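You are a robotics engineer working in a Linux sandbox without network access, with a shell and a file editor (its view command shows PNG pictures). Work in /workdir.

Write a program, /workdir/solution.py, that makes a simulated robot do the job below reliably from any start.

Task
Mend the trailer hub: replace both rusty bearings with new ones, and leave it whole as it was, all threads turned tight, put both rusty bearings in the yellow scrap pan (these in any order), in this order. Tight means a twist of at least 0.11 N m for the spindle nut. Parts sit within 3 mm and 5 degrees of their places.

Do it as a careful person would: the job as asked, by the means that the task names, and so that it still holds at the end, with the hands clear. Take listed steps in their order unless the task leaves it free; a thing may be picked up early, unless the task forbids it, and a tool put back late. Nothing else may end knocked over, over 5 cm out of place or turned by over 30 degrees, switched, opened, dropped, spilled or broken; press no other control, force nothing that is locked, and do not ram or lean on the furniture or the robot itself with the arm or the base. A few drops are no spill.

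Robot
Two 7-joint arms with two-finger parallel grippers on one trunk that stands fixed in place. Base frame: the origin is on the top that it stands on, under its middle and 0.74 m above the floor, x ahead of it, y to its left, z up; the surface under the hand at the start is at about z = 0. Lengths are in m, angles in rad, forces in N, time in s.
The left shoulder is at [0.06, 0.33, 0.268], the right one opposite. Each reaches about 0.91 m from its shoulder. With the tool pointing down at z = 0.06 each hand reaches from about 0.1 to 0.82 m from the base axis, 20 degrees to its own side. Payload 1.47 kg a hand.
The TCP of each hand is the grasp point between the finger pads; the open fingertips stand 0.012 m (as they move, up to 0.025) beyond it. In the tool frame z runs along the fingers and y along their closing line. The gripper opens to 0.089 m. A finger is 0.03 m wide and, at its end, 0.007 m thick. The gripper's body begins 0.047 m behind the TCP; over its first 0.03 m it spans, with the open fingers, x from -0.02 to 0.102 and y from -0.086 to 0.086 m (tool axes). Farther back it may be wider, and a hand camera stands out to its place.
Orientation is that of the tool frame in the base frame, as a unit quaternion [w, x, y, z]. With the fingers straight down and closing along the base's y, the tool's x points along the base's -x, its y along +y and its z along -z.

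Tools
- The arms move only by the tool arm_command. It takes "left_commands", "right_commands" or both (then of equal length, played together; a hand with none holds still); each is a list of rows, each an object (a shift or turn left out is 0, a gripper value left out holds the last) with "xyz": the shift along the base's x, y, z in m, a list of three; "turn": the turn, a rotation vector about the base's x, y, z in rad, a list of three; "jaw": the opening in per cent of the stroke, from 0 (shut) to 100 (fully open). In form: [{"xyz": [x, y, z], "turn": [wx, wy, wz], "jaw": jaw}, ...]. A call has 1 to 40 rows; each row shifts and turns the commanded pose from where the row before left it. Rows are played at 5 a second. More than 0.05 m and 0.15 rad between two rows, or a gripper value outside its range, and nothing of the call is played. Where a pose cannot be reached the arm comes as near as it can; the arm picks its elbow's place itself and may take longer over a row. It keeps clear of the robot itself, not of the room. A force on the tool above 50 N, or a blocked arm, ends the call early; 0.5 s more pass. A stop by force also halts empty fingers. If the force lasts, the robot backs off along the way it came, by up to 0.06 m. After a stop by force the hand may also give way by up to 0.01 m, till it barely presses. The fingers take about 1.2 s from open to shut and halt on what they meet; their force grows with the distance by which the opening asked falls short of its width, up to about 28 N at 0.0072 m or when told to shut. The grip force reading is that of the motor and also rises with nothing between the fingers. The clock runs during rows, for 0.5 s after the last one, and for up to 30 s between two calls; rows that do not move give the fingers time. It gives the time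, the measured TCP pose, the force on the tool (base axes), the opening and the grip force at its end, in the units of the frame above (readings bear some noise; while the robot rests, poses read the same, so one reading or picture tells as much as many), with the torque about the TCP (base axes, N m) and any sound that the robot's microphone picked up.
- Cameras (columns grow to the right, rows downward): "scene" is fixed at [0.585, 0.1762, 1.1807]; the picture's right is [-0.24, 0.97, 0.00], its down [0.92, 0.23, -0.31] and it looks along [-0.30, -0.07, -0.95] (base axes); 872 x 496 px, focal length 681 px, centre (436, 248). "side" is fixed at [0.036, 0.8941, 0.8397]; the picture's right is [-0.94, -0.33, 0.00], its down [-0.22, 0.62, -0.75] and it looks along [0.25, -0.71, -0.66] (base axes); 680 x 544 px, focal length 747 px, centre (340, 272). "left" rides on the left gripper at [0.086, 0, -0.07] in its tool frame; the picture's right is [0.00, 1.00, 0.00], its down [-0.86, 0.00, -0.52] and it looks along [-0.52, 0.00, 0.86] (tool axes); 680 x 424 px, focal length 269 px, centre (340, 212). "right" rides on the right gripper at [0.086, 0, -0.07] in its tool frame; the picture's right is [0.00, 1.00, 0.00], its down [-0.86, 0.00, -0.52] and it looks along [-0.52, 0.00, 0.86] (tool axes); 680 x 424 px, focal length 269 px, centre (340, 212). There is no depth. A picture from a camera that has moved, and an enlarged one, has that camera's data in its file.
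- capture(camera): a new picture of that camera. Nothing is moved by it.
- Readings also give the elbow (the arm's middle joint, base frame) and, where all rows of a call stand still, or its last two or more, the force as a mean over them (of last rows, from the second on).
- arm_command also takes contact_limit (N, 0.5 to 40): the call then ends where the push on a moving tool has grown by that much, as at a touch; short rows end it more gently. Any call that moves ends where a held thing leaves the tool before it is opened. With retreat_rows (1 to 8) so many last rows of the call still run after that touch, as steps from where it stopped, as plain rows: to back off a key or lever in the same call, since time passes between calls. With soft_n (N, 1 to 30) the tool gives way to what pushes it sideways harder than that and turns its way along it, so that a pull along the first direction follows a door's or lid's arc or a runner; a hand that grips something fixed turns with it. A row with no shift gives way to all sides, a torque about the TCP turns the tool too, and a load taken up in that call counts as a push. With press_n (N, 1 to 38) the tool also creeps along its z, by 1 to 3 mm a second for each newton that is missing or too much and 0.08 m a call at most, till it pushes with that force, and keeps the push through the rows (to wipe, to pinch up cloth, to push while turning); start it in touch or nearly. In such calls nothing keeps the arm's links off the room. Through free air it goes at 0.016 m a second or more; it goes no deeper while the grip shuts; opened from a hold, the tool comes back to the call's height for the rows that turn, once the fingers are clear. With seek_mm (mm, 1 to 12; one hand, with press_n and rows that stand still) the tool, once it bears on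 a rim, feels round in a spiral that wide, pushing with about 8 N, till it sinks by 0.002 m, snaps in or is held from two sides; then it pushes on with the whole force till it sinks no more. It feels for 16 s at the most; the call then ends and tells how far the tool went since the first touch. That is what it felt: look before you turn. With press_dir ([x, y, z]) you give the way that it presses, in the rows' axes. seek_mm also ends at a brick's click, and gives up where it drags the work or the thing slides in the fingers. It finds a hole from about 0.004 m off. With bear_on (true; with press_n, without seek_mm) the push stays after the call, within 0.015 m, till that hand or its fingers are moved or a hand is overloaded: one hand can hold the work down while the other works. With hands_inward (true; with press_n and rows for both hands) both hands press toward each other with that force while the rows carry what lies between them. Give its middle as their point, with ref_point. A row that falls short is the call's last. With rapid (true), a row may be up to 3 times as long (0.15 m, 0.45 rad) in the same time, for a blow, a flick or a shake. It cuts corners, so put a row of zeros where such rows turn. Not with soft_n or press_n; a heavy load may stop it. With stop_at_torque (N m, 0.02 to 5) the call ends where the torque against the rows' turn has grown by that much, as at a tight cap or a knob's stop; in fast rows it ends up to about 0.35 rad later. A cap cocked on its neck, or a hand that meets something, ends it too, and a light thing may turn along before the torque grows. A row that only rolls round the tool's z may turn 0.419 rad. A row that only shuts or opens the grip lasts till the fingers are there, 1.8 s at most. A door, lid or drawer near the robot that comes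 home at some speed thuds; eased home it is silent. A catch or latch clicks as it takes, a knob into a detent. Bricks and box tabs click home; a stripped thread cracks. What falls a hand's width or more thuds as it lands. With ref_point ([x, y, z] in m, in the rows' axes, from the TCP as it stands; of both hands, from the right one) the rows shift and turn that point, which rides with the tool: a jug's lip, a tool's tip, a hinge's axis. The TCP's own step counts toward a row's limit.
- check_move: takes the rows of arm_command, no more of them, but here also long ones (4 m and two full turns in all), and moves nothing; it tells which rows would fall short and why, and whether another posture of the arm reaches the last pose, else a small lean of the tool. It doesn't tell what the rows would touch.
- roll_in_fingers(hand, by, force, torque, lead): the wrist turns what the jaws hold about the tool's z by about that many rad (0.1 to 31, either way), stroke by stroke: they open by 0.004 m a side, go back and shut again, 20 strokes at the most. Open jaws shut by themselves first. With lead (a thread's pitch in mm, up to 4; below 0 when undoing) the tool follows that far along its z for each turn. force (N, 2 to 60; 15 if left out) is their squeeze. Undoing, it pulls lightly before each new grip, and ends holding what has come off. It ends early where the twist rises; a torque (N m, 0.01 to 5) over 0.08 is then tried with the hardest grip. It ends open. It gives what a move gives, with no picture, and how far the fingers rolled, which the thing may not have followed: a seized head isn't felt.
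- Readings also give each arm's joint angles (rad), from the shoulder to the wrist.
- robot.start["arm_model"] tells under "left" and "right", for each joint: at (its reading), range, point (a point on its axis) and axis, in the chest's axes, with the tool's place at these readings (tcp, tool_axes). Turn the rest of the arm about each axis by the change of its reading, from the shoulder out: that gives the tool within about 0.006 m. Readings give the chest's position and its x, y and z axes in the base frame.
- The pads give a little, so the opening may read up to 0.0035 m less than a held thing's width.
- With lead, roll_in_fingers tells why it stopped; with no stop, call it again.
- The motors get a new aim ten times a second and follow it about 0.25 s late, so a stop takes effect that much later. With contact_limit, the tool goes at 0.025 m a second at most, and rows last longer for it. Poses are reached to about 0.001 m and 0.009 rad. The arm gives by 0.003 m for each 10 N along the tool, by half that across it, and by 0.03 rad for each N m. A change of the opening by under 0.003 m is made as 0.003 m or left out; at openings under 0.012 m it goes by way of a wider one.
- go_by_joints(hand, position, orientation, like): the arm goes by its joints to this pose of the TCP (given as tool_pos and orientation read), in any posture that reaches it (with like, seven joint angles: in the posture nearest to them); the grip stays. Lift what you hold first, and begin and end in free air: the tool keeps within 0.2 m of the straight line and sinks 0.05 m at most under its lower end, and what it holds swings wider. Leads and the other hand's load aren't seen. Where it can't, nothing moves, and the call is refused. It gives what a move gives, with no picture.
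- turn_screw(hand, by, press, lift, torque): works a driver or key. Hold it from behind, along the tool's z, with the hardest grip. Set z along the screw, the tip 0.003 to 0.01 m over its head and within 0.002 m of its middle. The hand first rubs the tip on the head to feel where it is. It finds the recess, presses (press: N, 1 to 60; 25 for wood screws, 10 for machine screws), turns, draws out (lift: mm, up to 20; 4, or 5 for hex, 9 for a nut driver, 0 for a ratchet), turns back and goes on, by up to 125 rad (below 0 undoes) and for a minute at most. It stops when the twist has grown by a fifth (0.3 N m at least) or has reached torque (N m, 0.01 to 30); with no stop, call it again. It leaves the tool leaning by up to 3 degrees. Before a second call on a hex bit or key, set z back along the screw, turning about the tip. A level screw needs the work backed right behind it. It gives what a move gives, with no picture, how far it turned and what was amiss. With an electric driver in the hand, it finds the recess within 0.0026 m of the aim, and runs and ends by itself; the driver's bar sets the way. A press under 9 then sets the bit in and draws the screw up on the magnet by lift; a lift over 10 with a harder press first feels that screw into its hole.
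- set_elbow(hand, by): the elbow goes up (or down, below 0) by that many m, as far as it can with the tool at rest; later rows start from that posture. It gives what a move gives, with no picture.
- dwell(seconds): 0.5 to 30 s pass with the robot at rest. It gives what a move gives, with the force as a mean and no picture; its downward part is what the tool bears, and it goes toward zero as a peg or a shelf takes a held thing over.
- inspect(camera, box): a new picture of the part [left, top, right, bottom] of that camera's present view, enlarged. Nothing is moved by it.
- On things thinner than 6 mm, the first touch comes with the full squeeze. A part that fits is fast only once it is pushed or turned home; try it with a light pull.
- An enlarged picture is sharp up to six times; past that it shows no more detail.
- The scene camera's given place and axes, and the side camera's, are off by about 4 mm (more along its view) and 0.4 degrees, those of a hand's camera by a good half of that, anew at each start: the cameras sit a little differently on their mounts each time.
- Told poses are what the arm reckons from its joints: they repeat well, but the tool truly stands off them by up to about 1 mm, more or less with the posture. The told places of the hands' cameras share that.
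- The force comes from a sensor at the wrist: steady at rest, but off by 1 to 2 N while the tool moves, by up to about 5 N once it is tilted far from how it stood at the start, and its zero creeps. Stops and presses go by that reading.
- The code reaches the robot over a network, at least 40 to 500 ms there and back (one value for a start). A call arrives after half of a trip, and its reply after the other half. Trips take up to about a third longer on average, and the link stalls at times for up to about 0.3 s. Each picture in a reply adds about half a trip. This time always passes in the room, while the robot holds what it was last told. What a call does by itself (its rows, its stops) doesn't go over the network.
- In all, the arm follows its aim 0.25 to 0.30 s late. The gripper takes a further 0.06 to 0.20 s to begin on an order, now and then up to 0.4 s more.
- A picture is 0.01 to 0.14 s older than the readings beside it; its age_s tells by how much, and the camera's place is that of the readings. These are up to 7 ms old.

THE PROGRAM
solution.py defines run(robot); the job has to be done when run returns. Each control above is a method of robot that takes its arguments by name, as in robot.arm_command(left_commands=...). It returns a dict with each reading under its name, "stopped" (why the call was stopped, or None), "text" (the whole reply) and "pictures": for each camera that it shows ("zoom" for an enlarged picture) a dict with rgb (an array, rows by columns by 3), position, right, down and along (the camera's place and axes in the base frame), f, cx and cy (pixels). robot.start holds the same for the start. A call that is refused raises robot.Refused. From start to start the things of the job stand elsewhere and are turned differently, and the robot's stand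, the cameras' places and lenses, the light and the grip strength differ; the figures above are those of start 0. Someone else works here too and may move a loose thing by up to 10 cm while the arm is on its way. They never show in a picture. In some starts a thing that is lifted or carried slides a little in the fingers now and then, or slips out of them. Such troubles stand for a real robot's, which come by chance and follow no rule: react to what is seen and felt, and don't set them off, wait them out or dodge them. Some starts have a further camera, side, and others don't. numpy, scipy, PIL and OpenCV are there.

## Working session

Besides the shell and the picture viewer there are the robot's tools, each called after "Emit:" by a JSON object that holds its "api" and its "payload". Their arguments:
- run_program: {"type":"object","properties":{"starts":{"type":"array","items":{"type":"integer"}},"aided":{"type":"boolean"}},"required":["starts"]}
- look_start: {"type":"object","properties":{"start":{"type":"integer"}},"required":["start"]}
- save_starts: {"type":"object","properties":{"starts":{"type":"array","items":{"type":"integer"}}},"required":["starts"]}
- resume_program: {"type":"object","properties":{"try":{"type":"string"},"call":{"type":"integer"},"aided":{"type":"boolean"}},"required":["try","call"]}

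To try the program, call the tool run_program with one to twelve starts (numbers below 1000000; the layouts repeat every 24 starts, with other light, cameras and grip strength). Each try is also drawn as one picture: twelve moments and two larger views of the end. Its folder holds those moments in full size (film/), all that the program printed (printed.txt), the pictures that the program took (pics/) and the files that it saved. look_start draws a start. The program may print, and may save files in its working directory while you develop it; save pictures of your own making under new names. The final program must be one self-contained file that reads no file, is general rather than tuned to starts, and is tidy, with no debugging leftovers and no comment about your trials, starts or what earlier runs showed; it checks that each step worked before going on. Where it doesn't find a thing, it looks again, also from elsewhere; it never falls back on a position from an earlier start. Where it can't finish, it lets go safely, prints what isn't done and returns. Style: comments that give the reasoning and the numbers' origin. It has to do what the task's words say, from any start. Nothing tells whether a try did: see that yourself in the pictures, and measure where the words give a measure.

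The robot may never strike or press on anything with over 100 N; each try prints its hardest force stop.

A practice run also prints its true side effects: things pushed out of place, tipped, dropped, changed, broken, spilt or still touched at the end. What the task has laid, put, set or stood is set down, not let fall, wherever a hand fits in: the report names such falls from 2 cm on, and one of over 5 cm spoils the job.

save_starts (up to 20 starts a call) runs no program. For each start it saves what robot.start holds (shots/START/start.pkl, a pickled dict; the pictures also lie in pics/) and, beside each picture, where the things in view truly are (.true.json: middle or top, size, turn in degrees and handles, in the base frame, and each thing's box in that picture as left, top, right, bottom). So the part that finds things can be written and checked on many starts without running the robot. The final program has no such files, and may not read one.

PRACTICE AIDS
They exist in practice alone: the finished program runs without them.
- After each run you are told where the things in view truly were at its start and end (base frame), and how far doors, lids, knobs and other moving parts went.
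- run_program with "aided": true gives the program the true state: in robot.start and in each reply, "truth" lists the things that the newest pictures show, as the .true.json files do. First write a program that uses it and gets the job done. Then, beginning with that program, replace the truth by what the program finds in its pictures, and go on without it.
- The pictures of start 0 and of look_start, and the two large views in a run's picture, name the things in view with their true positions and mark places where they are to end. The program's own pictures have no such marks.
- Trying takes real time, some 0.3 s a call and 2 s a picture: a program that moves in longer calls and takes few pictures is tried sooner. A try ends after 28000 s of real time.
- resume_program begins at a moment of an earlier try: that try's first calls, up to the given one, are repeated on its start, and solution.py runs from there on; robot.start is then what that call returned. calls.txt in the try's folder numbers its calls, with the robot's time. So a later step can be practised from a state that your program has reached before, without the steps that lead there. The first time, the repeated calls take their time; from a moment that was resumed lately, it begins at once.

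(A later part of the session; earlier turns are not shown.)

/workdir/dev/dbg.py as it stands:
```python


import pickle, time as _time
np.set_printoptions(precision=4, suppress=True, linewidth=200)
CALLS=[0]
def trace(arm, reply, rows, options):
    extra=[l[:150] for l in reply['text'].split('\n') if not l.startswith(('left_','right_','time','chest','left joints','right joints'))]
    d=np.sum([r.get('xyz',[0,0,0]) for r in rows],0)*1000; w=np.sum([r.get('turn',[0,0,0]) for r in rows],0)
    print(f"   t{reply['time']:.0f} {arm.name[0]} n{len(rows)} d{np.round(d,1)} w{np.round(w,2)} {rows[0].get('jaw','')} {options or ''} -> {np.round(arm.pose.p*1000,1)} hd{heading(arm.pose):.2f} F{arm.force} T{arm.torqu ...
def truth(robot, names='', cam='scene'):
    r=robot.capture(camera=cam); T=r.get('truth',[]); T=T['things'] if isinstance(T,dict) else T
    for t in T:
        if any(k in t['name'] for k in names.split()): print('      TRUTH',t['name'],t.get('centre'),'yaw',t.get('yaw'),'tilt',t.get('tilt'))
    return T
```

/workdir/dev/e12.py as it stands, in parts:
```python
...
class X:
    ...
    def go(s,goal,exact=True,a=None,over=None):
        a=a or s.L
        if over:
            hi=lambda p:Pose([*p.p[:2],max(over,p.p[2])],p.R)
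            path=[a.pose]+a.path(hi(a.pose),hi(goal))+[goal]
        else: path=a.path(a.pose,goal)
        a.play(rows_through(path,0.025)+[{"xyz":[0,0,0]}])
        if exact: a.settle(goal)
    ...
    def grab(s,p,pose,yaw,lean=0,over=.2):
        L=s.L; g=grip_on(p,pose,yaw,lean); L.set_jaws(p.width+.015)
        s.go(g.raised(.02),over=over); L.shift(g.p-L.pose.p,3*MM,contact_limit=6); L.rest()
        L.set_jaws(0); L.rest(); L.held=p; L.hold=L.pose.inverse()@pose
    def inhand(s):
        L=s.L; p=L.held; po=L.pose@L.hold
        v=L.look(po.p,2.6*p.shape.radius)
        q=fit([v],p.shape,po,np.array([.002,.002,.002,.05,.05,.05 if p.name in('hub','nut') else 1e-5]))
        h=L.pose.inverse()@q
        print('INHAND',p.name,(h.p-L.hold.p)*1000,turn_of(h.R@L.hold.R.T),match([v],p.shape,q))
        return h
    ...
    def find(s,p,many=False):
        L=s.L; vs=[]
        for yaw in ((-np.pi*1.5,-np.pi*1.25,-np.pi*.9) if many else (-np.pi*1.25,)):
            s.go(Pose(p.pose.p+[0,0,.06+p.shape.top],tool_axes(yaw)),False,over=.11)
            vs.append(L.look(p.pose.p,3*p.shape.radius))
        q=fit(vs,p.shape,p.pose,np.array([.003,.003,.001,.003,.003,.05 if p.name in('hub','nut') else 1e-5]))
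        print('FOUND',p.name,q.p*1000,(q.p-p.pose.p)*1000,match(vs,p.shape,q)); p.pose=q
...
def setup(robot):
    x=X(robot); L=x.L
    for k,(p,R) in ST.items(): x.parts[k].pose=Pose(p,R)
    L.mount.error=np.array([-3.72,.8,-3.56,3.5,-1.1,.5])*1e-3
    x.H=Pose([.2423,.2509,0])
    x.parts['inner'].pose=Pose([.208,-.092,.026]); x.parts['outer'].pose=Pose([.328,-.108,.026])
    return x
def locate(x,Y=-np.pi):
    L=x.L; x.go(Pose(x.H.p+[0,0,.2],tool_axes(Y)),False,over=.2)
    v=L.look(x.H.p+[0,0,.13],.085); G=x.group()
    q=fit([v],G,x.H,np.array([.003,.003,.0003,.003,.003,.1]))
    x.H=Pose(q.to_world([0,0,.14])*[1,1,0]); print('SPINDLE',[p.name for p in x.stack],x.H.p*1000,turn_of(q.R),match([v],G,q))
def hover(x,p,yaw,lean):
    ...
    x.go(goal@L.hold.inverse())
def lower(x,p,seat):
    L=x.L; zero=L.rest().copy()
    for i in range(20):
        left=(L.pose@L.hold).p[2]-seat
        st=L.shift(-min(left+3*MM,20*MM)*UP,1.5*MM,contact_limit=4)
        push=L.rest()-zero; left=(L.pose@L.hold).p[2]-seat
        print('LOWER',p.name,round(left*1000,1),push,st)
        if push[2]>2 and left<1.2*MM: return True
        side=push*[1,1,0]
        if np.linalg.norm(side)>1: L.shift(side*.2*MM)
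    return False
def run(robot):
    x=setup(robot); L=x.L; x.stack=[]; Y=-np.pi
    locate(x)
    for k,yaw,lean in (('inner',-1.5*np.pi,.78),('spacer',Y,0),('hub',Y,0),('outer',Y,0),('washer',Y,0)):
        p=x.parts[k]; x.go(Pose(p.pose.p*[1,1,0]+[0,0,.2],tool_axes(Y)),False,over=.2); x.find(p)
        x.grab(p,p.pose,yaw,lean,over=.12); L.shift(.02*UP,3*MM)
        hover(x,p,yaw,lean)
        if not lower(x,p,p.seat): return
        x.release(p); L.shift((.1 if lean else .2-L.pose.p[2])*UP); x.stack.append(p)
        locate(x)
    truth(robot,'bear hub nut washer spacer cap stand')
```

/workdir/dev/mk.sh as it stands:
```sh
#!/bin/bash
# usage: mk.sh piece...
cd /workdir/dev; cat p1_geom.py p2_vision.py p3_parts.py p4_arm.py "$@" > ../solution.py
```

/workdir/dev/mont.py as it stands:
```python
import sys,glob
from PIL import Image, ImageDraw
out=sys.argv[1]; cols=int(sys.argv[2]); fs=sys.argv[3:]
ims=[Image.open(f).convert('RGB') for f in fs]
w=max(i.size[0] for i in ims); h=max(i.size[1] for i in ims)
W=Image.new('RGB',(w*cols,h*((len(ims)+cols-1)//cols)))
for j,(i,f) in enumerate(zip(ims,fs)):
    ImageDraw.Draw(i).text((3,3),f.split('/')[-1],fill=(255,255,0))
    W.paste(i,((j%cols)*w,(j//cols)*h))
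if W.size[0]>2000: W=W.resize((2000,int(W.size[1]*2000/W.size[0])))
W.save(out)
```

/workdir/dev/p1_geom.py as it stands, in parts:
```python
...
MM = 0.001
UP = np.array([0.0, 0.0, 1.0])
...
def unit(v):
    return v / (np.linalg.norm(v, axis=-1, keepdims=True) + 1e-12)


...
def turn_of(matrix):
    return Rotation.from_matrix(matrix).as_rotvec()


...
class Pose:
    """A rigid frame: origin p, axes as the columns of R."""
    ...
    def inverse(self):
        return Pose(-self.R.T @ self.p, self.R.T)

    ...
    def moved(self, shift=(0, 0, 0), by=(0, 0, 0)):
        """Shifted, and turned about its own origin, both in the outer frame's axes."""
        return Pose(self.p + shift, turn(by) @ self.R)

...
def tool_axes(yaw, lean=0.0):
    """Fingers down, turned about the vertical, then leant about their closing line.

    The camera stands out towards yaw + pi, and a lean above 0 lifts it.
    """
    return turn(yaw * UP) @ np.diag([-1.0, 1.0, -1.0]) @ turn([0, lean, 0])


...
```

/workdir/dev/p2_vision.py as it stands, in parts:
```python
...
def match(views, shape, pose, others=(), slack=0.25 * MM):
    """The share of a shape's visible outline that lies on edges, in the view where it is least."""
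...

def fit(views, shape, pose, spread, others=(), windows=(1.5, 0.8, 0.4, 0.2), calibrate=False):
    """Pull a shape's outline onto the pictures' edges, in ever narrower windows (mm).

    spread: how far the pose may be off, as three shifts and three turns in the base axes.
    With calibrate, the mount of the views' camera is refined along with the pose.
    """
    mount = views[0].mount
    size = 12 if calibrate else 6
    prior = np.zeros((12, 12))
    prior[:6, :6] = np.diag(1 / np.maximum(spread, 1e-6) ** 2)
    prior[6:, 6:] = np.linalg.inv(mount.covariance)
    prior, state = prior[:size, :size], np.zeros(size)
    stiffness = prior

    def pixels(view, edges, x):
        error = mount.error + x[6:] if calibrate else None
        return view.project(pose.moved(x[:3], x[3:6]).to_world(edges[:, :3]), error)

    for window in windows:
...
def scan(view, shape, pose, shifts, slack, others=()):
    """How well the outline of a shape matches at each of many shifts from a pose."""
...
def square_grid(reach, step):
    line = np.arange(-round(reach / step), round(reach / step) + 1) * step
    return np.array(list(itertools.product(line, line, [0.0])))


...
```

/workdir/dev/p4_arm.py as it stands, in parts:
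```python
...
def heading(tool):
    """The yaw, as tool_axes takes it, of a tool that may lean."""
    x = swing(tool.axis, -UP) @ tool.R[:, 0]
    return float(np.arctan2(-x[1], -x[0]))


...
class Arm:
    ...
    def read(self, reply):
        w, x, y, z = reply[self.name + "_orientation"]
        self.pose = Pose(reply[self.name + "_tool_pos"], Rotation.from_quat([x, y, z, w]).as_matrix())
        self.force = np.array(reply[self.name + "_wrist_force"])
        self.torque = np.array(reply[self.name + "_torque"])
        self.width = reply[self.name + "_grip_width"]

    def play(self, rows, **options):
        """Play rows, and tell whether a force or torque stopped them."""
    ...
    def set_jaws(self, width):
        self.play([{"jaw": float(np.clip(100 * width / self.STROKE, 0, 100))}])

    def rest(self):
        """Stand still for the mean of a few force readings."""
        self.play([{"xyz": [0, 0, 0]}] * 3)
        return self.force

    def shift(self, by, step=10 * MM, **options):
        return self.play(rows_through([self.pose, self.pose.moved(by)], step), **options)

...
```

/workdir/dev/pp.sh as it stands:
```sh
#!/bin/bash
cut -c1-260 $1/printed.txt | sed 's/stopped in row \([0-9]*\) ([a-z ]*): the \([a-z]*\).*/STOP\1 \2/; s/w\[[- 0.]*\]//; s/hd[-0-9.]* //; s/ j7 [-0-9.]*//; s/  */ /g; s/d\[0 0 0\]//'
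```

```bash
cd /workdir; dev/pp.sh runs/020_start2 | head -50; python dev/mont.py pics/z.png 2 $(ls runs/020_start2/pics/*zoom.png)
```

```text
 t667 l n17 d[ 0.3 0.1 -0.4] w[-0. 0. -1.57] -> [241.9 251.3 200.3] F[ 0.1 0. -0.3] T[ 0. 0.03 -0.01] w56.4 
SPINDLE [] [242.4857 251.0097 0. ] [-0.0001 0.0002 0. ] 0.4583583532052386
 t672 l n21 d[ -33.9 -343.3 -0.3] w[-0. -0. -0.01] -> [207.4 -93. 200.5] F[ 0. 0.1 -0.5] T[ 0. 0.03 -0.01] w55.9 
 t675 l n10 d[ 0.6 1. -105.5] w[ 0. -0.01 -0.78] -> [208.3 -92.4 95.1] F[-0.3 0.4 -0.3] T[-0.05 -0.03 -0.02] w55.9 
FOUND inner [209.6404 -91.5696 25.4746] [ 1.6404 0.4304 -0.5254] 0.7434632080251675
 t676 l n1  62.92134831460675 -> [208.3 -92.4 95.3] F[ 0.1 0.3 -0.5] T[-0.04 0.02 -0.01] w55.9 
 t680 l n15 d[ 1.3 9.7 -29.4] w[-0.77 -0.29 -0.71] -> [209.7 -82.5 65.6] F[-0.1 0.3 0. ] T[-0.07 0.02 0.04] w55.9 
 t682 l n7 d[ -0.1 -0.2 -19.7] {'contact_limit': 6} -> [210.4 -82.3 46.2] F[ 0.2 0.1 -0.2] T[-0.06 0.06 0. ] w55.9 
 t684 l n3  -> [210.3 -82.2 46.2] F[ 0. 0.1 -0.2] T[-0.05 0.04 0.02] w55.9 
 t686 l n1  0.0 -> [210.3 -82.2 46.3] F[0.3 0.2 0. ] T[-0.06 0.06 0.03] w40.8 
 t687 l n3  -> [210.3 -82.2 46.3] F[0.5 0.4 0.4] T[-0.02 0.08 -0.02] w40.8 
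 t689 l n7 d[ 0. 0. 20.] -> [210.2 -82.7 66.4] F[-0.2 0.2 -1.1] T[-0.07 0.01 0.04] w40.8 
 t695 l n26 d[ 32.9 343.1 130.4] -> [241.8 261.2 196.1] F[-0.1 0.4 -1.1] T[-0.08 0.02 0.03] w40.8 
INHAND inner [-1.1392 -1.1276 -0.9585] [-0.0785 -0.071 -0.0779] 0.7663961861768241
REFINE [ -0.1197 0.871 139.9312] 0.5323786167518548
 t698 l n3 d[-2.2 0. -7.9] w[-0.07 -0.11 0. ] -> [240.3 260.9 188.7] F[-0.1 0.4 -0.8] T[-0.05 0.03 0.03] w40.8 
 t698 l n1 d[-0.3 0.2 -0.3] {'contact_limit': 10} -> [239.5 261.6 188.9] F[-0.1 0.4 -1.1] T[-0.1 0.03 0.03] w40.8 
 t699 l n1 d[ 0.1 -0.2 -0.4] {'contact_limit': 10} -> [239.6 261.4 187.3] F[-0.1 0.3 -1. ] T[-0.08 0.03 0.03] w40.8 
 t700 l n1 d[ 0. -0.1 0.4] {'contact_limit': 10} -> [239.7 261.4 188.3] F[ 0. 0.2 -0.8] T[-0.03 0.04 0.03] w40.8 
 t702 l n3  -> [239.7 261.3 188.2] F[ 0. 0.3 -1.1] T[-0.08 0.03 0.03] w40.8 
 t705 l n14 d[ 0. 0. -20.] {'contact_limit': 4} -> [240. 261. 168.8] F[ 0. 0.3 -0.6] T[-0.03 0.06 0.02] w40.8 
 t706 l n3  -> [240. 261. 168.9] F[ 0. 0.6 -0.7] T[-0.06 0.05 0.01] w40.8 
LOWER inner 72.7 [0. 0.3 0.4] False
 t708 l n14 d[ 0. 0. -20.] {'contact_limit': 4} -> [239.4 261.4 163.1] F[-0.6 0.7 -0.7] T[-0.05 0.09 0. ] w40.8 ["STOP6 force
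 t710 l n3  -> [239.4 261.4 163.1] F[-0.6 0.7 -0.5] T[-0.06 0.09 0. ] w40.8 
LOWER inner 66.9 [-0.6 0.4 0.6] True
 t711 l n14 d[ 0. 0. -20.] {'contact_limit': 4} -> [239.5 261.4 163.2] F[-0.7 0.8 0.1] T[-0.04 0.06 0.03] w40.8 ["STOP3 force
 t712 l n3  -> [239.4 261.4 163.1] F[-0.4 0.3 -0.2] T[-0.03 0.07 0.01] w40.8 
LOWER inner 66.9 [-0.4 0. 0.9] True
 t714 l n14 d[ 0. 0. -20.] {'contact_limit': 4} -> [239.4 261.4 163.1] F[-0.6 0.6 -0.2] T[-0.03 0.09 0.01] w40.8 ["STOP2 force
 t715 l n3  -> [239.6 261.3 163.1] F[-2.9 2. 0.5] T[0. 0.14 0.01] w40.8 
LOWER inner 66.9 [-2.9 1.7 1.6] True
 t716 l n1 d[-0.6 0.3 0. ] -> [239.5 261.4 163.1] F[-0.6 0.2 -0.1] T[-0.01 0.08 0.03] w40.8 
 t717 l n14 d[ 0. 0. -20.] {'contact_limit': 4} -> [238.7 262. 161.9] F[-0.8 0.6 -1.2] T[-0.04 0.06 0.03] w40.8 ["STOP3 force
 t719 l n3  -> [238.7 262. 162. ] F[-0.8 0.3 -1.1] T[-0.03 0.05 0.03] w40.8 
LOWER inner 65.8 [-0.8 0. 0. ] True
 t720 l n14 d[ 0. 0. -20.] {'contact_limit': 4} -> [238.8 262. 161.7] F[-0.6 0.9 -0.9] T[-0.04 0.07 -0.01] w40.8 ["STOP2 force
 t721 l n3  -> [238.8 262. 161.7] F[-0.4 0.8 -0.7] T[-0.02 0.07 0.01] w40.8 
LOWER inner 65.5 [-0.4 0.5 0.4] True
 t722 l n14 d[ 0. 0. -20.] {'contact_limit': 4} -> [238.7 262. 161.4] F[-0.6 0.4 -0.8] T[0.01 0.06 0.03] w40.8 ["STOP2 force
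 t724 l n3  -> [238.7 262. 161.4] F[-0.2 0.3 -1. ] T[-0.02 0.08 0. ] w40.8 
LOWER inner 65.2 [-0.2 0. 0.1] True
 t725 l n14 d[ 0. 0. -20.] {'contact_limit': 4} -> [238.7 261.9 161. ] F[-0.4 0.5 -0.7] T[-0.02 0.05 0.01] w40.8 ["STOP2 force
 t726 l n3  -> [238.9 261.8 160.9] F[-2.8 2. 0.1] T[ 0.06 0.12 -0.01] w40.8 
LOWER inner 64.7 [-2.8 1.7 1.2] True
 t727 l n1 d[-0.6 0.3 0. ] -> [238.8 261.8 160.7] F[-0.5 0.7 -0.8] T[-0.04 0.04 0.02] w40.8 
 t729 l n14 d[ 0. 0. -20.] {'contact_limit': 4} -> [238.8 261.7 153.3] F[-0.2 0.3 -0.2] T[-0.12 0.02 0.06] w40.8 ["STOP8 force
 t731 l n3  -> [238.8 261.7 153.3] F[ 0.1 -0.1 -0.1] T[-0.03 0.04 0.04] w40.8 
LOWER inner 57.1 [ 0.1 -0.4 1. ] True
 t732 l n14 d[ 0. 0. -20.] {'contact_limit': 4} -> [238.7 261.7 153.2] F[-0.4 -0.1 0.2] T[-0.04 0.02 0.06] w40.8 ["STOP3 force
```

View /workdir/pics/z.png

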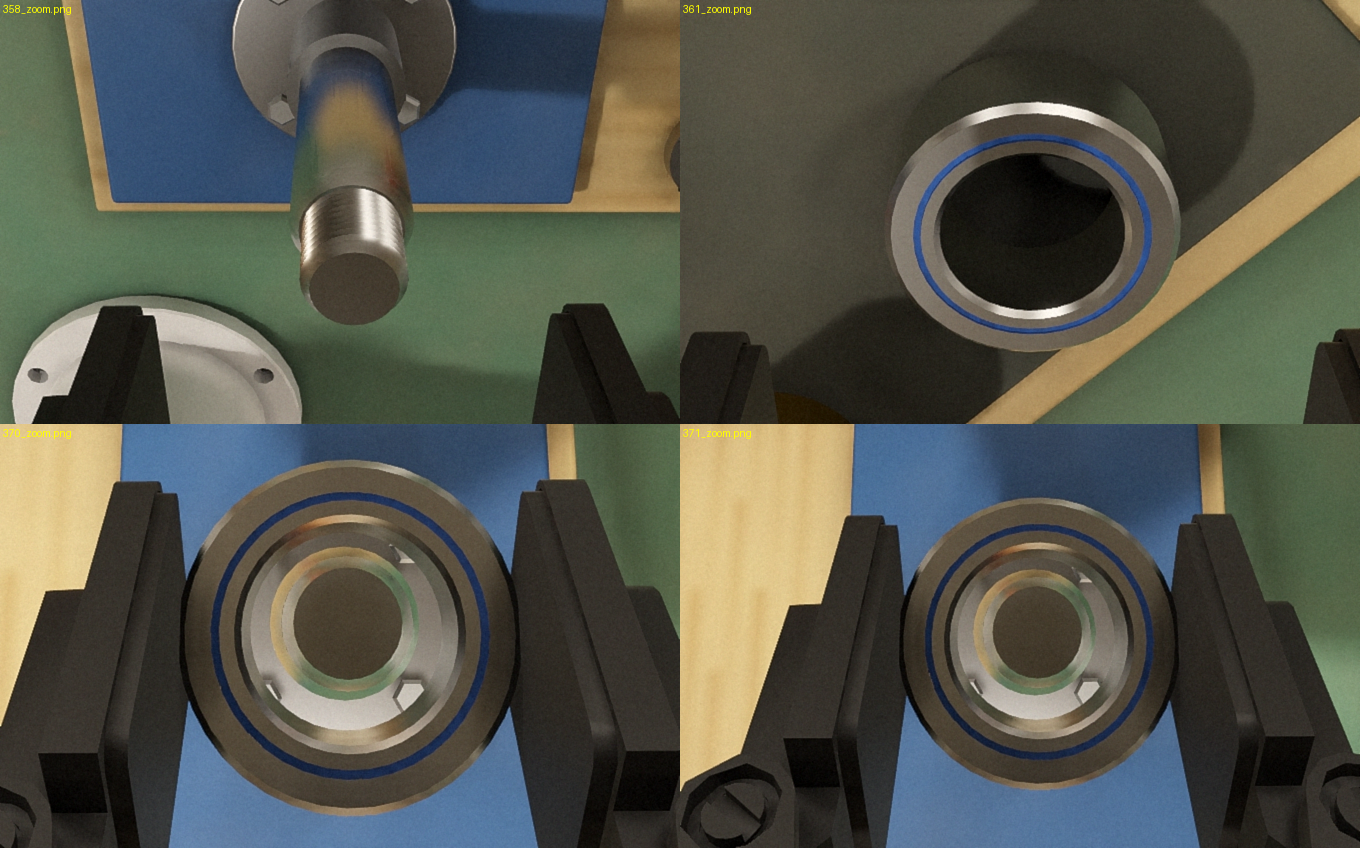

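```bash
cd /workdir; python - <<'EOF'
v=open('dev/p2_vision.py').read()
v=v.replace('''def fit(views, shape, pose, spread, others=(), windows=(1.5, 0.8, 0.4, 0.2), calibrate=False):''','''def fit(views, shape, pose, spread, others=(), windows=(1.5, 0.8, 0.4, 0.2), axes=np.eye(3), calibrate=False):''')
v=v.replace('''as three shifts and three turns in the base axes.''','''as three shifts and three turns, along and about the axes.''')
v=v.replace('''    prior[:6, :6] = np.diag(1 / np.maximum(spread, 1e-6) ** 2)
''','''    for block in (slice(0, 3), slice(3, 6)):
        prior[block, block] = axes @ np.diag(1 / np.maximum(spread[block], 1e-5) ** 2) @ axes.T
''')
open('dev/p2_vision.py','w').write(v)
s=open('dev/e12.py').read()
a=s.index("        q=fit([v],p.shape,po,np.array([.002,.002,.002,.05"); b=s.index("        h=L.pose.inverse()@q")
s=s[:a]+'''        y=L.pose.R[:,1]; ax=np.column_stack([unit(np.cross(y,po.axis)),y,po.axis]); sp=.05 if p.name in('hub','nut') else 0
        sh=square_grid(.004,.0005)@L.pose.R.T
        po=po.moved(sh[np.argmax(scan(v,p.shape,po,sh,.3*MM))])
        q=fit([v],p.shape,po,[.002,.002,.002,0,0,sp],axes=ax,windows=(.8,.4,.2))
        q2=fit([v],p.shape,q,[.002,.002,.002,0,.03,sp],axes=ax,windows=(.4,.2))
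        print('   free tilt',turn_of(q2.R@q.R.T)@ax,match([v],p.shape,q2),(q2.p-q.p)*1000)
'''+s[b:]
a=s.index("def lower("); b=s.index("def run(")
s=s[:a]+'''def lower(x,p,seat):
    L=x.L; zero=L.rest().copy()
    for i in range(12):
        left=(L.pose@L.hold).p[2]-seat
        st=L.shift(-(left+3*MM)*UP,2*MM,contact_limit=4)
        for j in range(4):
            L.play([{'xyz':[0,0,-1*MM]}]+[{'xyz':[0,0,0]}]*3)
            push=L.force-zero; left=(L.pose@L.hold).p[2]-seat
            print('LOWER',p.name,round(left*1000,1),push,st)
            if push[2]>4 and left<1.2*MM: return True
            side=push*[1,1,0]
            if np.linalg.norm(side)>1: L.shift(side*.2*MM)
            if np.linalg.norm(push)<1 and left>2*MM: break
    return False
'''+s[b:]
open('dev/e12.py','w').write(s)
EOF
dev/mk.sh dbg.py e12.py
```

```text
(no output)
```

Emit:
{"api": "resume_program", "payload": {"try": "runs/018_start2", "call": 306, "aided": true}}

```text
start 2: the program ran to its end; ended at 940 s after 146 calls; force stops 0; side effects: none; picture: runs/021_start2/film.png
truly, at the start (base frame, m): new blue bearing middle [0.328, -0.108, 0.026], turned -158.0 degrees; new blue bearing middle [0.208, -0.092, 0.026], turned 151.0 degrees; hub body middle [0.24, 0.25, 0.1], turned -90.0 degrees; dust cap middle [0.24, 0.25, 0.144], turned -90.0 degrees; yellow scrap pan inside top [0.54, -0.27, 0.004], turned -90.0 degrees; axle stand middle [0.24, 0.25, 0.085], turned -90.0 degrees; hub leaflet middle [0.544, 0.214, 0.133], turned -85.0 degrees; hub board middle [0.28, 0.0, 0.009], turned -90.0 degrees
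truly, at the end (base frame, m): new blue bearing middle [0.241, 0.25, 0.128], turned -159.0 degrees; new blue bearing middle [0.241, 0.25, 0.076], turned 151.0 degrees; brass spacer middle [0.242, 0.25, 0.102], turned -90.0 degrees; hub body middle [0.241, 0.25, 0.1], turned -89.0 degrees; thrust washer middle [0.242, 0.25, 0.14], turned -91.0 degrees; spindle nut middle [0.271, 0.119, 0.025], turned 150.0 degrees; dust cap middle [0.338, 0.101, 0.042], turned -90.0 degrees; rusty bearing middle [0.249, -0.17, 0.024], turned -90.0 degrees; rusty bearing middle [0.2, 0.05, 0.026], turned -90.0 degrees; yellow scrap pan inside top [0.54, -0.27, 0.004], turned -90.0 degrees; axle stand middle [0.241, 0.25, 0.085], turned -90.0 degrees; hub leaflet middle [0.544, 0.214, 0.133], turned -85.0 degrees; hub board middle [0.28, 0.0, 0.009], turned -90.0 degrees; yellow scrap pan middle [0.54, -0.27, 0.014], turned -90.0 degrees
.] 0.6522724994773077
REFINE [ -0.0193  -0.1004 140.0054] 0.5595421973575571
   t922 l n2 d[ 1.1 -0.9 -8. ] w[ 0. -0.  0.]   -> [243.9 249.7 184.9] hd3.14 F[-0.6  0.4 -0.5] T[-0.06 -0.08 -0.01] w36.0 j7 0.56 
   t923 l n1 d[-0.2  0.2 -0.1] w[ 0. -0.  0.]  {'contact_limit': 10} -> [243.8 249.9 184.9] hd3.14 F[-0.5  0.2 -0.5] T[-0.05 -0.05  0.  ] w36.0 j7 0.56 
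   t925 l n3 d[0 0 0] w[0 0 0]   -> [243.8 249.9 184.9] hd3.14 F[-0.4  0.3 -0.4] T[-0.05 -0.03  0.  ] w36.0 j7 0.56 
   t928 l n13 d[  0.    0.  -25.2] w[0. 0. 0.]  {'contact_limit': 4} -> [243.6 250.2 162.2] hd3.14 F[-0.4  0.6  0.2] T[-0.07 -0.01  0.  ] w36.0 j7 0.55 ["stopped in row 13 (left hand): the force on the tool changed by as much as was asked; the commanded pose now lies on the row's line, as far along as t"]
   t930 l n4 d[ 0.  0. -1.] w[0 0 0]   -> [243.7 250.1 162.2] hd3.14 F[-1.1  0.5  2.1] T[-0.01 -0.01 -0.01] w36.0 j7 0.55 
LOWER washer -0.5 [-0.7  0.2  2.5] True
   t931 l n4 d[ 0.  0. -1.] w[0 0 0]   -> [243.7 250.1 162.1] hd3.14 F[-2.6  1.   4.6] T[0.   0.01 0.01] w36.0 j7 0.56 
LOWER washer -0.6 [-2.2  0.7  5. ] True
   t933 l n1 d[0 0 0] w[0 0 0] 57.303370786516865  -> [243.6 250.1 162.1] hd3.14 F[-0.3  0.4 -0.5] T[-0.07 -0.03  0.  ] w50.8 j7 0.56 
   t934 l n3 d[0 0 0] w[0 0 0]   -> [243.6 250.1 162.1] hd3.14 F[-0.2  0.6 -0.4] T[-0.09 -0.02  0.  ] w50.8 j7 0.56 
   t936 l n4 d[ 0.   0.  37.9] w[0. 0. 0.]   -> [243.4 250.2 198.2] hd3.14 F[-0.5  0.2 -0.7] T[-0.02 -0.04 -0.01] w50.8 j7 0.55 
   t938 l n4 d[-0.6  0.4  1.8] w[-0.  0.  0.]   -> [243.4 250.2 200.2] hd3.14 F[-0.1  0.1 -0.7] T[-0.03  0.   -0.01] w50.8 j7 0.55 
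SPINDLE ['inner', 'spacer', 'hub', 'outer', 'washer'] [242.9071 250.763    0.    ] [-0.0001 -0.0018  0.0279] 0.5348488803115179
      TRUTH new blue bearing [0.241, 0.25, 0.128] yaw -159.0 tilt 0
      TRUTH new blue bearing [0.241, 0.25, 0.076] yaw 151.0 tilt 0
      TRUTH brass spacer [0.242, 0.25, 0.102] yaw -90.0 tilt 0
      TRUTH hub body [0.241, 0.25, 0.1] yaw -89.0 tilt 0
      TRUTH thrust washer [0.242, 0.25, 0.14] yaw -91.0 tilt 0
      TRUTH spindle nut [0.271, 0.119, 0.025] yaw 150.0 tilt 0
      TRUTH dust cap [0.338, 0.101, 0.042] yaw -90.0 tilt 0
      TRUTH rusty bearing [0.249, -0.17, 0.024] yaw -90.0 tilt 0
      TRUTH rusty bearing [0.2, 0.05, 0.026] yaw -90.0 tilt 0
      TRUTH axle stand [0.241, 0.25, 0.085] yaw -90.0 tilt 0
      TRUTH hub leaflet [0.544, 0.214, 0.133] yaw -85.0 tilt 0
      TRUTH hub board [0.28, 0.0, 0.009] yaw -90.0 tilt 0
```

```bash
cd /workdir; dev/pp.sh runs/021_start2 | grep -E "^[A-Z]|free tilt|STOP|contact_limit': 4" | head -70; tail -1 runs/021_start2/calls.txt
python - <<'EOF'
s=open('/workdir/dev/e12.py').read()
s=s[:s.index('def run(robot):')]+'''def run(robot):
    x=setup(robot); L=x.L; x.stack=x.stack[:5]; Y=-np.pi
    locate(x)
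    p=x.parts['nut']; x.go(Pose(p.pose.p*[1,1,0]+[0,0,.2],tool_axes(Y)),False,over=.2); x.find(p)
    yaw=p.pose.yaw+np.pi/3*round((-np.pi-p.pose.yaw)/(np.pi/3)); print('yaw',yaw)
    x.grab(p,p.pose,yaw,over=.12); L.shift(.02*UP,3*MM)
    y0=-2*np.pi/3
    hover(x,p,y0,0)
    zero=L.rest().copy()
    L.shift(-.012*UP,1*MM,contact_limit=3); print('NUT z',(L.pose@L.hold).p*1000)
    A=2*np.pi/3
    for k in range(16):
        L.play([{'xyz':[0,0,-.8*MM]}]+[{'xyz':[0,0,0]}]*2)
        st=L.play([{'xyz':[0,0,-2*MM/3/14],'turn':[0,0,-A/14]}]*14+[{'xyz':[0,0,0]}]*3,stop_at_torque=.12)
        print('NUT',k,(L.pose@L.hold).p*1000,L.force-zero,L.torque,st,heading(L.pose))
        if st: break
        L.shift((L.force-zero)*[1,1,1]*.2*MM)
        L.held=None; L.set_jaws(.042)
        L.play([{'turn':[0,0,A/6]}]*6); L.set_jaws(0); L.held=p; L.rest()
    truth(robot,'nut stand')
    for k in range(4):
        L.play([{'turn':[0,0,-.1]}]+[{'xyz':[0,0,0]}]*3)
'''
open('/workdir/dev/e13.py','w').write(s)
EOF
dev/mk.sh dbg.py e13.py
```

```text
SPINDLE [] [242.2909 250.8181 0. ] [ 0.0004 0.0006 -0.0003] 0.4511316825089956
FOUND inner [209.6597 -91.3895 25.7211] [ 1.6597 0.6105 -0.2789] 0.7348041519043722
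 free tilt [ 0. 0.0019 -0. ] 0.8447523577134072 [ 0.0004 -0.0101 0.0085]
INHAND inner [-0.8052 -0.6114 -0.5188] [-0. 0. -0.] 0.8447177200122357
REFINE [ -0.0469 1.1322 139.9427] 0.5380873853007316
 t710 l n48 d[ 0. 0. -95.] {'contact_limit': 4} -> [240.8 259.6 108.5] F[ 0.1 0.6 -1. ] T[-0.08 0.03 0.04] w40.8 
 t713 l n48 d[ 0. 0. -95.] {'contact_limit': 4} -> [241.2 259.5 95.8] F[-0.3 0.6 0.3] T[-0.1 0.02 0.07] w40.8 ["STOP8 force
LOWER inner -0.9 [-0.5 0.1 4.6] True
SPINDLE ['inner'] [242.5994 250.6263 0. ] [-0.003 -0.0006 0.0003] 0.5756616639930797
FOUND spacer [199.261 -18.8979 33.392 ] [-0.1652 0.3683 -0.7615] 0.8204072099567143
 free tilt [-0. -0.0026 -0. ] 0.7945592189784089 [-0.0177 -0.0006 0.0328]
INHAND spacer [-0.3944 0.1723 -0.0908] [ 0. -0. -0.] 0.7930915656909093
REFINE [ -0.3046 -0.1184 139.9775] 0.5751392363910403
 t765 l n39 d[ 0. 0. -77.5] {'contact_limit': 4} -> [243. 250.2 123.8] F[ 0.1 0. -0.2] T[-0.03 0.01 0.01] w32.0 ["STOP39 force
LOWER spacer -0.0 [-1. 0.9 3.4] True
LOWER spacer -0.0 [-2.7 1.4 6.1] True
SPINDLE ['inner', 'spacer'] [242.7229 250.5896 0. ] [-0.0031 0.0007 0.0011] 0.5284842314242951
FOUND hub [300.3174 -9.7874 43.4538] [ 0.057 0.3364 -0.3624] 0.6058038675939976
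 free tilt [0. 0.0029 0.0002] 0.5855711531044919 [ 0.0333 0.0043 -0.0223]
INHAND hub [-0.2599 -0.6608 -0.0061] [ 0. 0. -0.0018] 0.580636266665619
REFINE [ 0.0428 0.1529 140.0006] 0.0516993376689615
 t821 l n45 d[ 0. 0. -89.1] {'contact_limit': 4} -> [242.9 250.2 126.1] F[-0.2 0. -4.7] T[-0.01 -0.02 0. ] w58.8 
 t823 l n45 d[ 0. 0. -89.1] {'contact_limit': 4} -> [243.1 250.4 119.3] F[-0.5 0.3 -3.2] T[-0.01 -0.01 0. ] w58.8 ["STOP5 force
LOWER hub -0.4 [-0.3 -0.1 4. ] True
LOWER hub -0.4 [-1.6 0.3 6.7] True
SPINDLE ['inner', 'spacer', 'hub'] [243.1554 250.3229 0. ] [-0.0003 -0.0013 0.0294] 0.5610632835526277
FOUND outer [ 329.2423 -107.7857 25.3649] [ 1.2423 0.2143 -0.6351] 0.7825308691078044
 free tilt [-0. 0.0038 0. ] 0.8190058804273277 [0.1299 0.0055 0.1168]
INHAND outer [ 0.1609 -0.534 0.1963] [ 0. 0. -0.] 0.8163514811348701
REFINE [ 0.0274 0.3479 139.8371] 0.5718644911871651
 t874 l n22 d[ 0. 0. -43.6] {'contact_limit': 4} -> [243. 249.6 167.1] F[-0.3 0.3 -1.2] T[-0.04 -0.02 -0.01] w40.5 ["STOP16 force
LOWER outer 11.4 [-0.3 0.1 0. ] True
 t877 l n8 d[ 0. 0. -14.4] {'contact_limit': 4} -> [242.5 249.9 156.4] F[ 0. 0.4 -0.2] T[-0.02 0. 0. ] w40.5 ["STOP8 force
LOWER outer 2.3 [-0.8 0.5 3.3] True
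LOWER outer 2.2 [-0.8 0.7 3.5] True
LOWER outer 2.0 [-1.9 1. 5.9] True
LOWER outer -0.4 [-1.3 0.4 4.4] True
SPINDLE ['inner', 'spacer', 'hub', 'outer'] [242.801 250.6386 0. ] [ 0.0002 -0.0027 0.0279] 0.5799869189419447
FOUND washer [200.1689 121.4012 19.2877] [-0.0798 0.4454 -0.6626] 0.8086644544152894
 free tilt [ 0. 0.0067 -0. ] 0.6565769417117923 [0.2276 0.0096 0.2419]
INHAND washer [-0.4059 -0.9233 -0.0754] [-0. 0. -0.] 0.6522724994773077
REFINE [ -0.0193 -0.1004 140.0054] 0.5595421973575571
 t928 l n13 d[ 0. 0. -25.2] {'contact_limit': 4} -> [243.6 250.2 162.2] F[-0.4 0.6 0.2] T[-0.07 -0.01 0. ] w36.0 ["STOP13 force
LOWER washer -0.5 [-0.7 0.2 2.5] True
LOWER washer -0.6 [-2.2 0.7 5. ] True
SPINDLE ['inner', 'spacer', 'hub', 'outer', 'washer'] [242.9071 250.763 0. ] [-0.0001 -0.0018 0.0279] 0.5348488803115179
452 939.5 s capture
```

Emit:
{"api": "resume_program", "payload": {"try": "runs/021_start2", "call": 452, "aided": true}}

```text
start 2: the program ran to its end; ended at 1142 s after 117 calls; force stops 0; side effects: wj nut is still touched; picture: runs/022_start2/film.png
truly, at the start (base frame, m): new blue bearing middle [0.328, -0.108, 0.026], turned -158.0 degrees; new blue bearing middle [0.208, -0.092, 0.026], turned 151.0 degrees; hub body middle [0.24, 0.25, 0.1], turned -90.0 degrees; dust cap middle [0.24, 0.25, 0.144], turned -90.0 degrees; yellow scrap pan inside top [0.54, -0.27, 0.004], turned -90.0 degrees; axle stand middle [0.24, 0.25, 0.085], turned -90.0 degrees; hub leaflet middle [0.544, 0.214, 0.133], turned -85.0 degrees; hub board middle [0.28, 0.0, 0.009], turned -90.0 degrees
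truly, at the end (base frame, m): new blue bearing middle [0.328, -0.108, 0.026], turned -158.0 degrees; new blue bearing middle [0.241, 0.251, 0.076], turned 154.0 degrees; brass spacer middle [0.241, 0.251, 0.102], turned -96.0 degrees; hub body middle [0.299, -0.01, 0.044], turned -89.0 degrees; thrust washer middle [0.199, 0.121, 0.02], turned -91.0 degrees; spindle nut middle [0.241, 0.251, 0.151], turned 90.0 degrees; dust cap middle [0.338, 0.101, 0.042], turned -90.0 degrees; rusty bearing middle [0.249, -0.169, 0.024], turned -90.0 degrees; rusty bearing middle [0.2, 0.051, 0.026], turned -90.0 degrees; yellow scrap pan inside top [0.54, -0.27, 0.004], turned -90.0 degrees; axle stand middle [0.241, 0.251, 0.085], turned -90.0 degrees; hub board middle [0.28, 0.0, 0.009], turned -90.0 degrees; hub leaflet middle [0.544, 0.214, 0.133], turned -85.0 degrees; yellow scrap pan middle [0.54, -0.27, 0.014], turned -90.0 degrees
0.   0.   2.09]   -> [240.9 250.8 174.5] hd-2.08 F[0.  0.2 0. ] T[-0.04  0.03  0.  ] w42.3 j7 1.44 
   t1115 l n1 d[0 0 0] w[0 0 0] 0.0  -> [241.2 250.8 174.1] hd-2.08 F[ 1.2 -0.5 -0.2] T[-0.06 -0.03 -0.01] w29.9 j7 1.44 
   t1116 l n3 d[0 0 0] w[0 0 0]   -> [241.2 250.8 174.1] hd-2.08 F[ 1.6 -0.5  0.1] T[-0.08 -0.01 -0.01] w29.9 j7 1.44 
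   t1117 l n3 d[ 0.   0.  -0.8] w[0 0 0]   -> [241.2 250.8 174.1] hd-2.08 F[-0.7  0.3  2.7] T[-0.06 -0.03 -0.01] w29.9 j7 1.44 
   t1123 l n17 d[ 0.   0.  -0.7] w[ 0.    0.   -2.09]  {'stop_at_torque': 0.12} -> [240.9 251.  173.3] hd2.11 F[-0.7  0.3 -0.2] T[-0.04 -0.04 -0.03] w29.9 j7 -0.24 
NUT 11 [239.8062 250.4285 153.4932] [-0.3  0.   0.7] [-0.04 -0.04 -0.03] False 2.10602893636442
   t1124 l n1 d[-0.1  0.   0.1] w[0. 0. 0.]   -> [240.9 251.  173.3] hd2.11 F[-0.3  0.3 -0.1] T[-0.04  0.   -0.02] w29.9 j7 -0.24 
   t1126 l n1 d[0 0 0] w[0 0 0] 47.19101123595506  -> [240.9 251.  173.2] hd2.11 F[-0.1  0.3  0. ] T[-0.06  0.   -0.01] w42.3 j7 -0.24 
   t1127 l n6 d[0 0 0] w[0.   0.   2.09]   -> [240.9 250.5 173.4] hd-2.08 F[-0.4  0.3 -0.2] T[-0.06 -0.04  0.  ] w42.3 j7 1.43 
   t1129 l n1 d[0 0 0] w[0 0 0] 0.0  -> [241.  250.5 173.5] hd-2.08 F[ 0.4  0.  -0.3] T[-0.06 -0.01  0.  ] w29.9 j7 1.43 
   t1130 l n3 d[0 0 0] w[0 0 0]   -> [241.  250.5 173.5] hd-2.08 F[ 0.2 -0.2 -0.3] T[-0.04 -0.05  0.  ] w29.9 j7 1.43 
   t1132 l n3 d[ 0.   0.  -0.8] w[0 0 0]   -> [241.  250.4 173.5] hd-2.08 F[-1.   0.5  2.4] T[-0.03 -0.01  0.  ] w29.9 j7 1.43 
   t1135 l n17 d[ 0.   0.  -0.7] w[ 0.    0.   -2.09]  {'stop_at_torque': 0.12} -> [240.7 251.4 172.9] hd2.29 F[-0.4  0.3  0.3] T[-0.01 -0.09 -0.16] w29.9 j7 -0.09 ['stopped in row 14 (left hand): the torque grew by the amount asked; the commanded pose is now the measured one']
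NUT 12 [239.6851 250.7354 153.0919] [0.  0.  1.2] [-0.01 -0.09 -0.16] True 2.292145294554336
      TRUTH spindle nut [0.241, 0.251, 0.151] yaw 101.0 tilt 0
      TRUTH axle stand [0.241, 0.251, 0.085] yaw -90.0 tilt 0
   t1137 l n4 d[0 0 0] w[ 0.   0.  -0.1]   -> [240.8 251.4 172.9] hd2.21 F[-0.4  0.3  0.1] T[-0.06 -0.06  0.17] w29.9 j7 -0.17 
   t1139 l n4 d[0 0 0] w[ 0.   0.  -0.1]   -> [240.8 251.4 172.9] hd2.11 F[-0.1 -0.3 -0.4] T[0.04 0.   0.16] w29.9 j7 -0.25 
   t1140 l n4 d[0 0 0] w[ 0.   0.  -0.1]   -> [240.8 251.6 172.8] hd2.02 F[-0.6 -0.4 -0.2] T[-0.04 -0.04  0.73] w31.3 j7 -0.32 
   t1142 l n4 d[0 0 0] w[ 0.   0.  -0.1]   -> [240.8 251.9 172.7] hd1.92 F[-0.3  0.8  0. ] T[ 0.03 -0.02  0.59] w32.5 j7 -0.41
```

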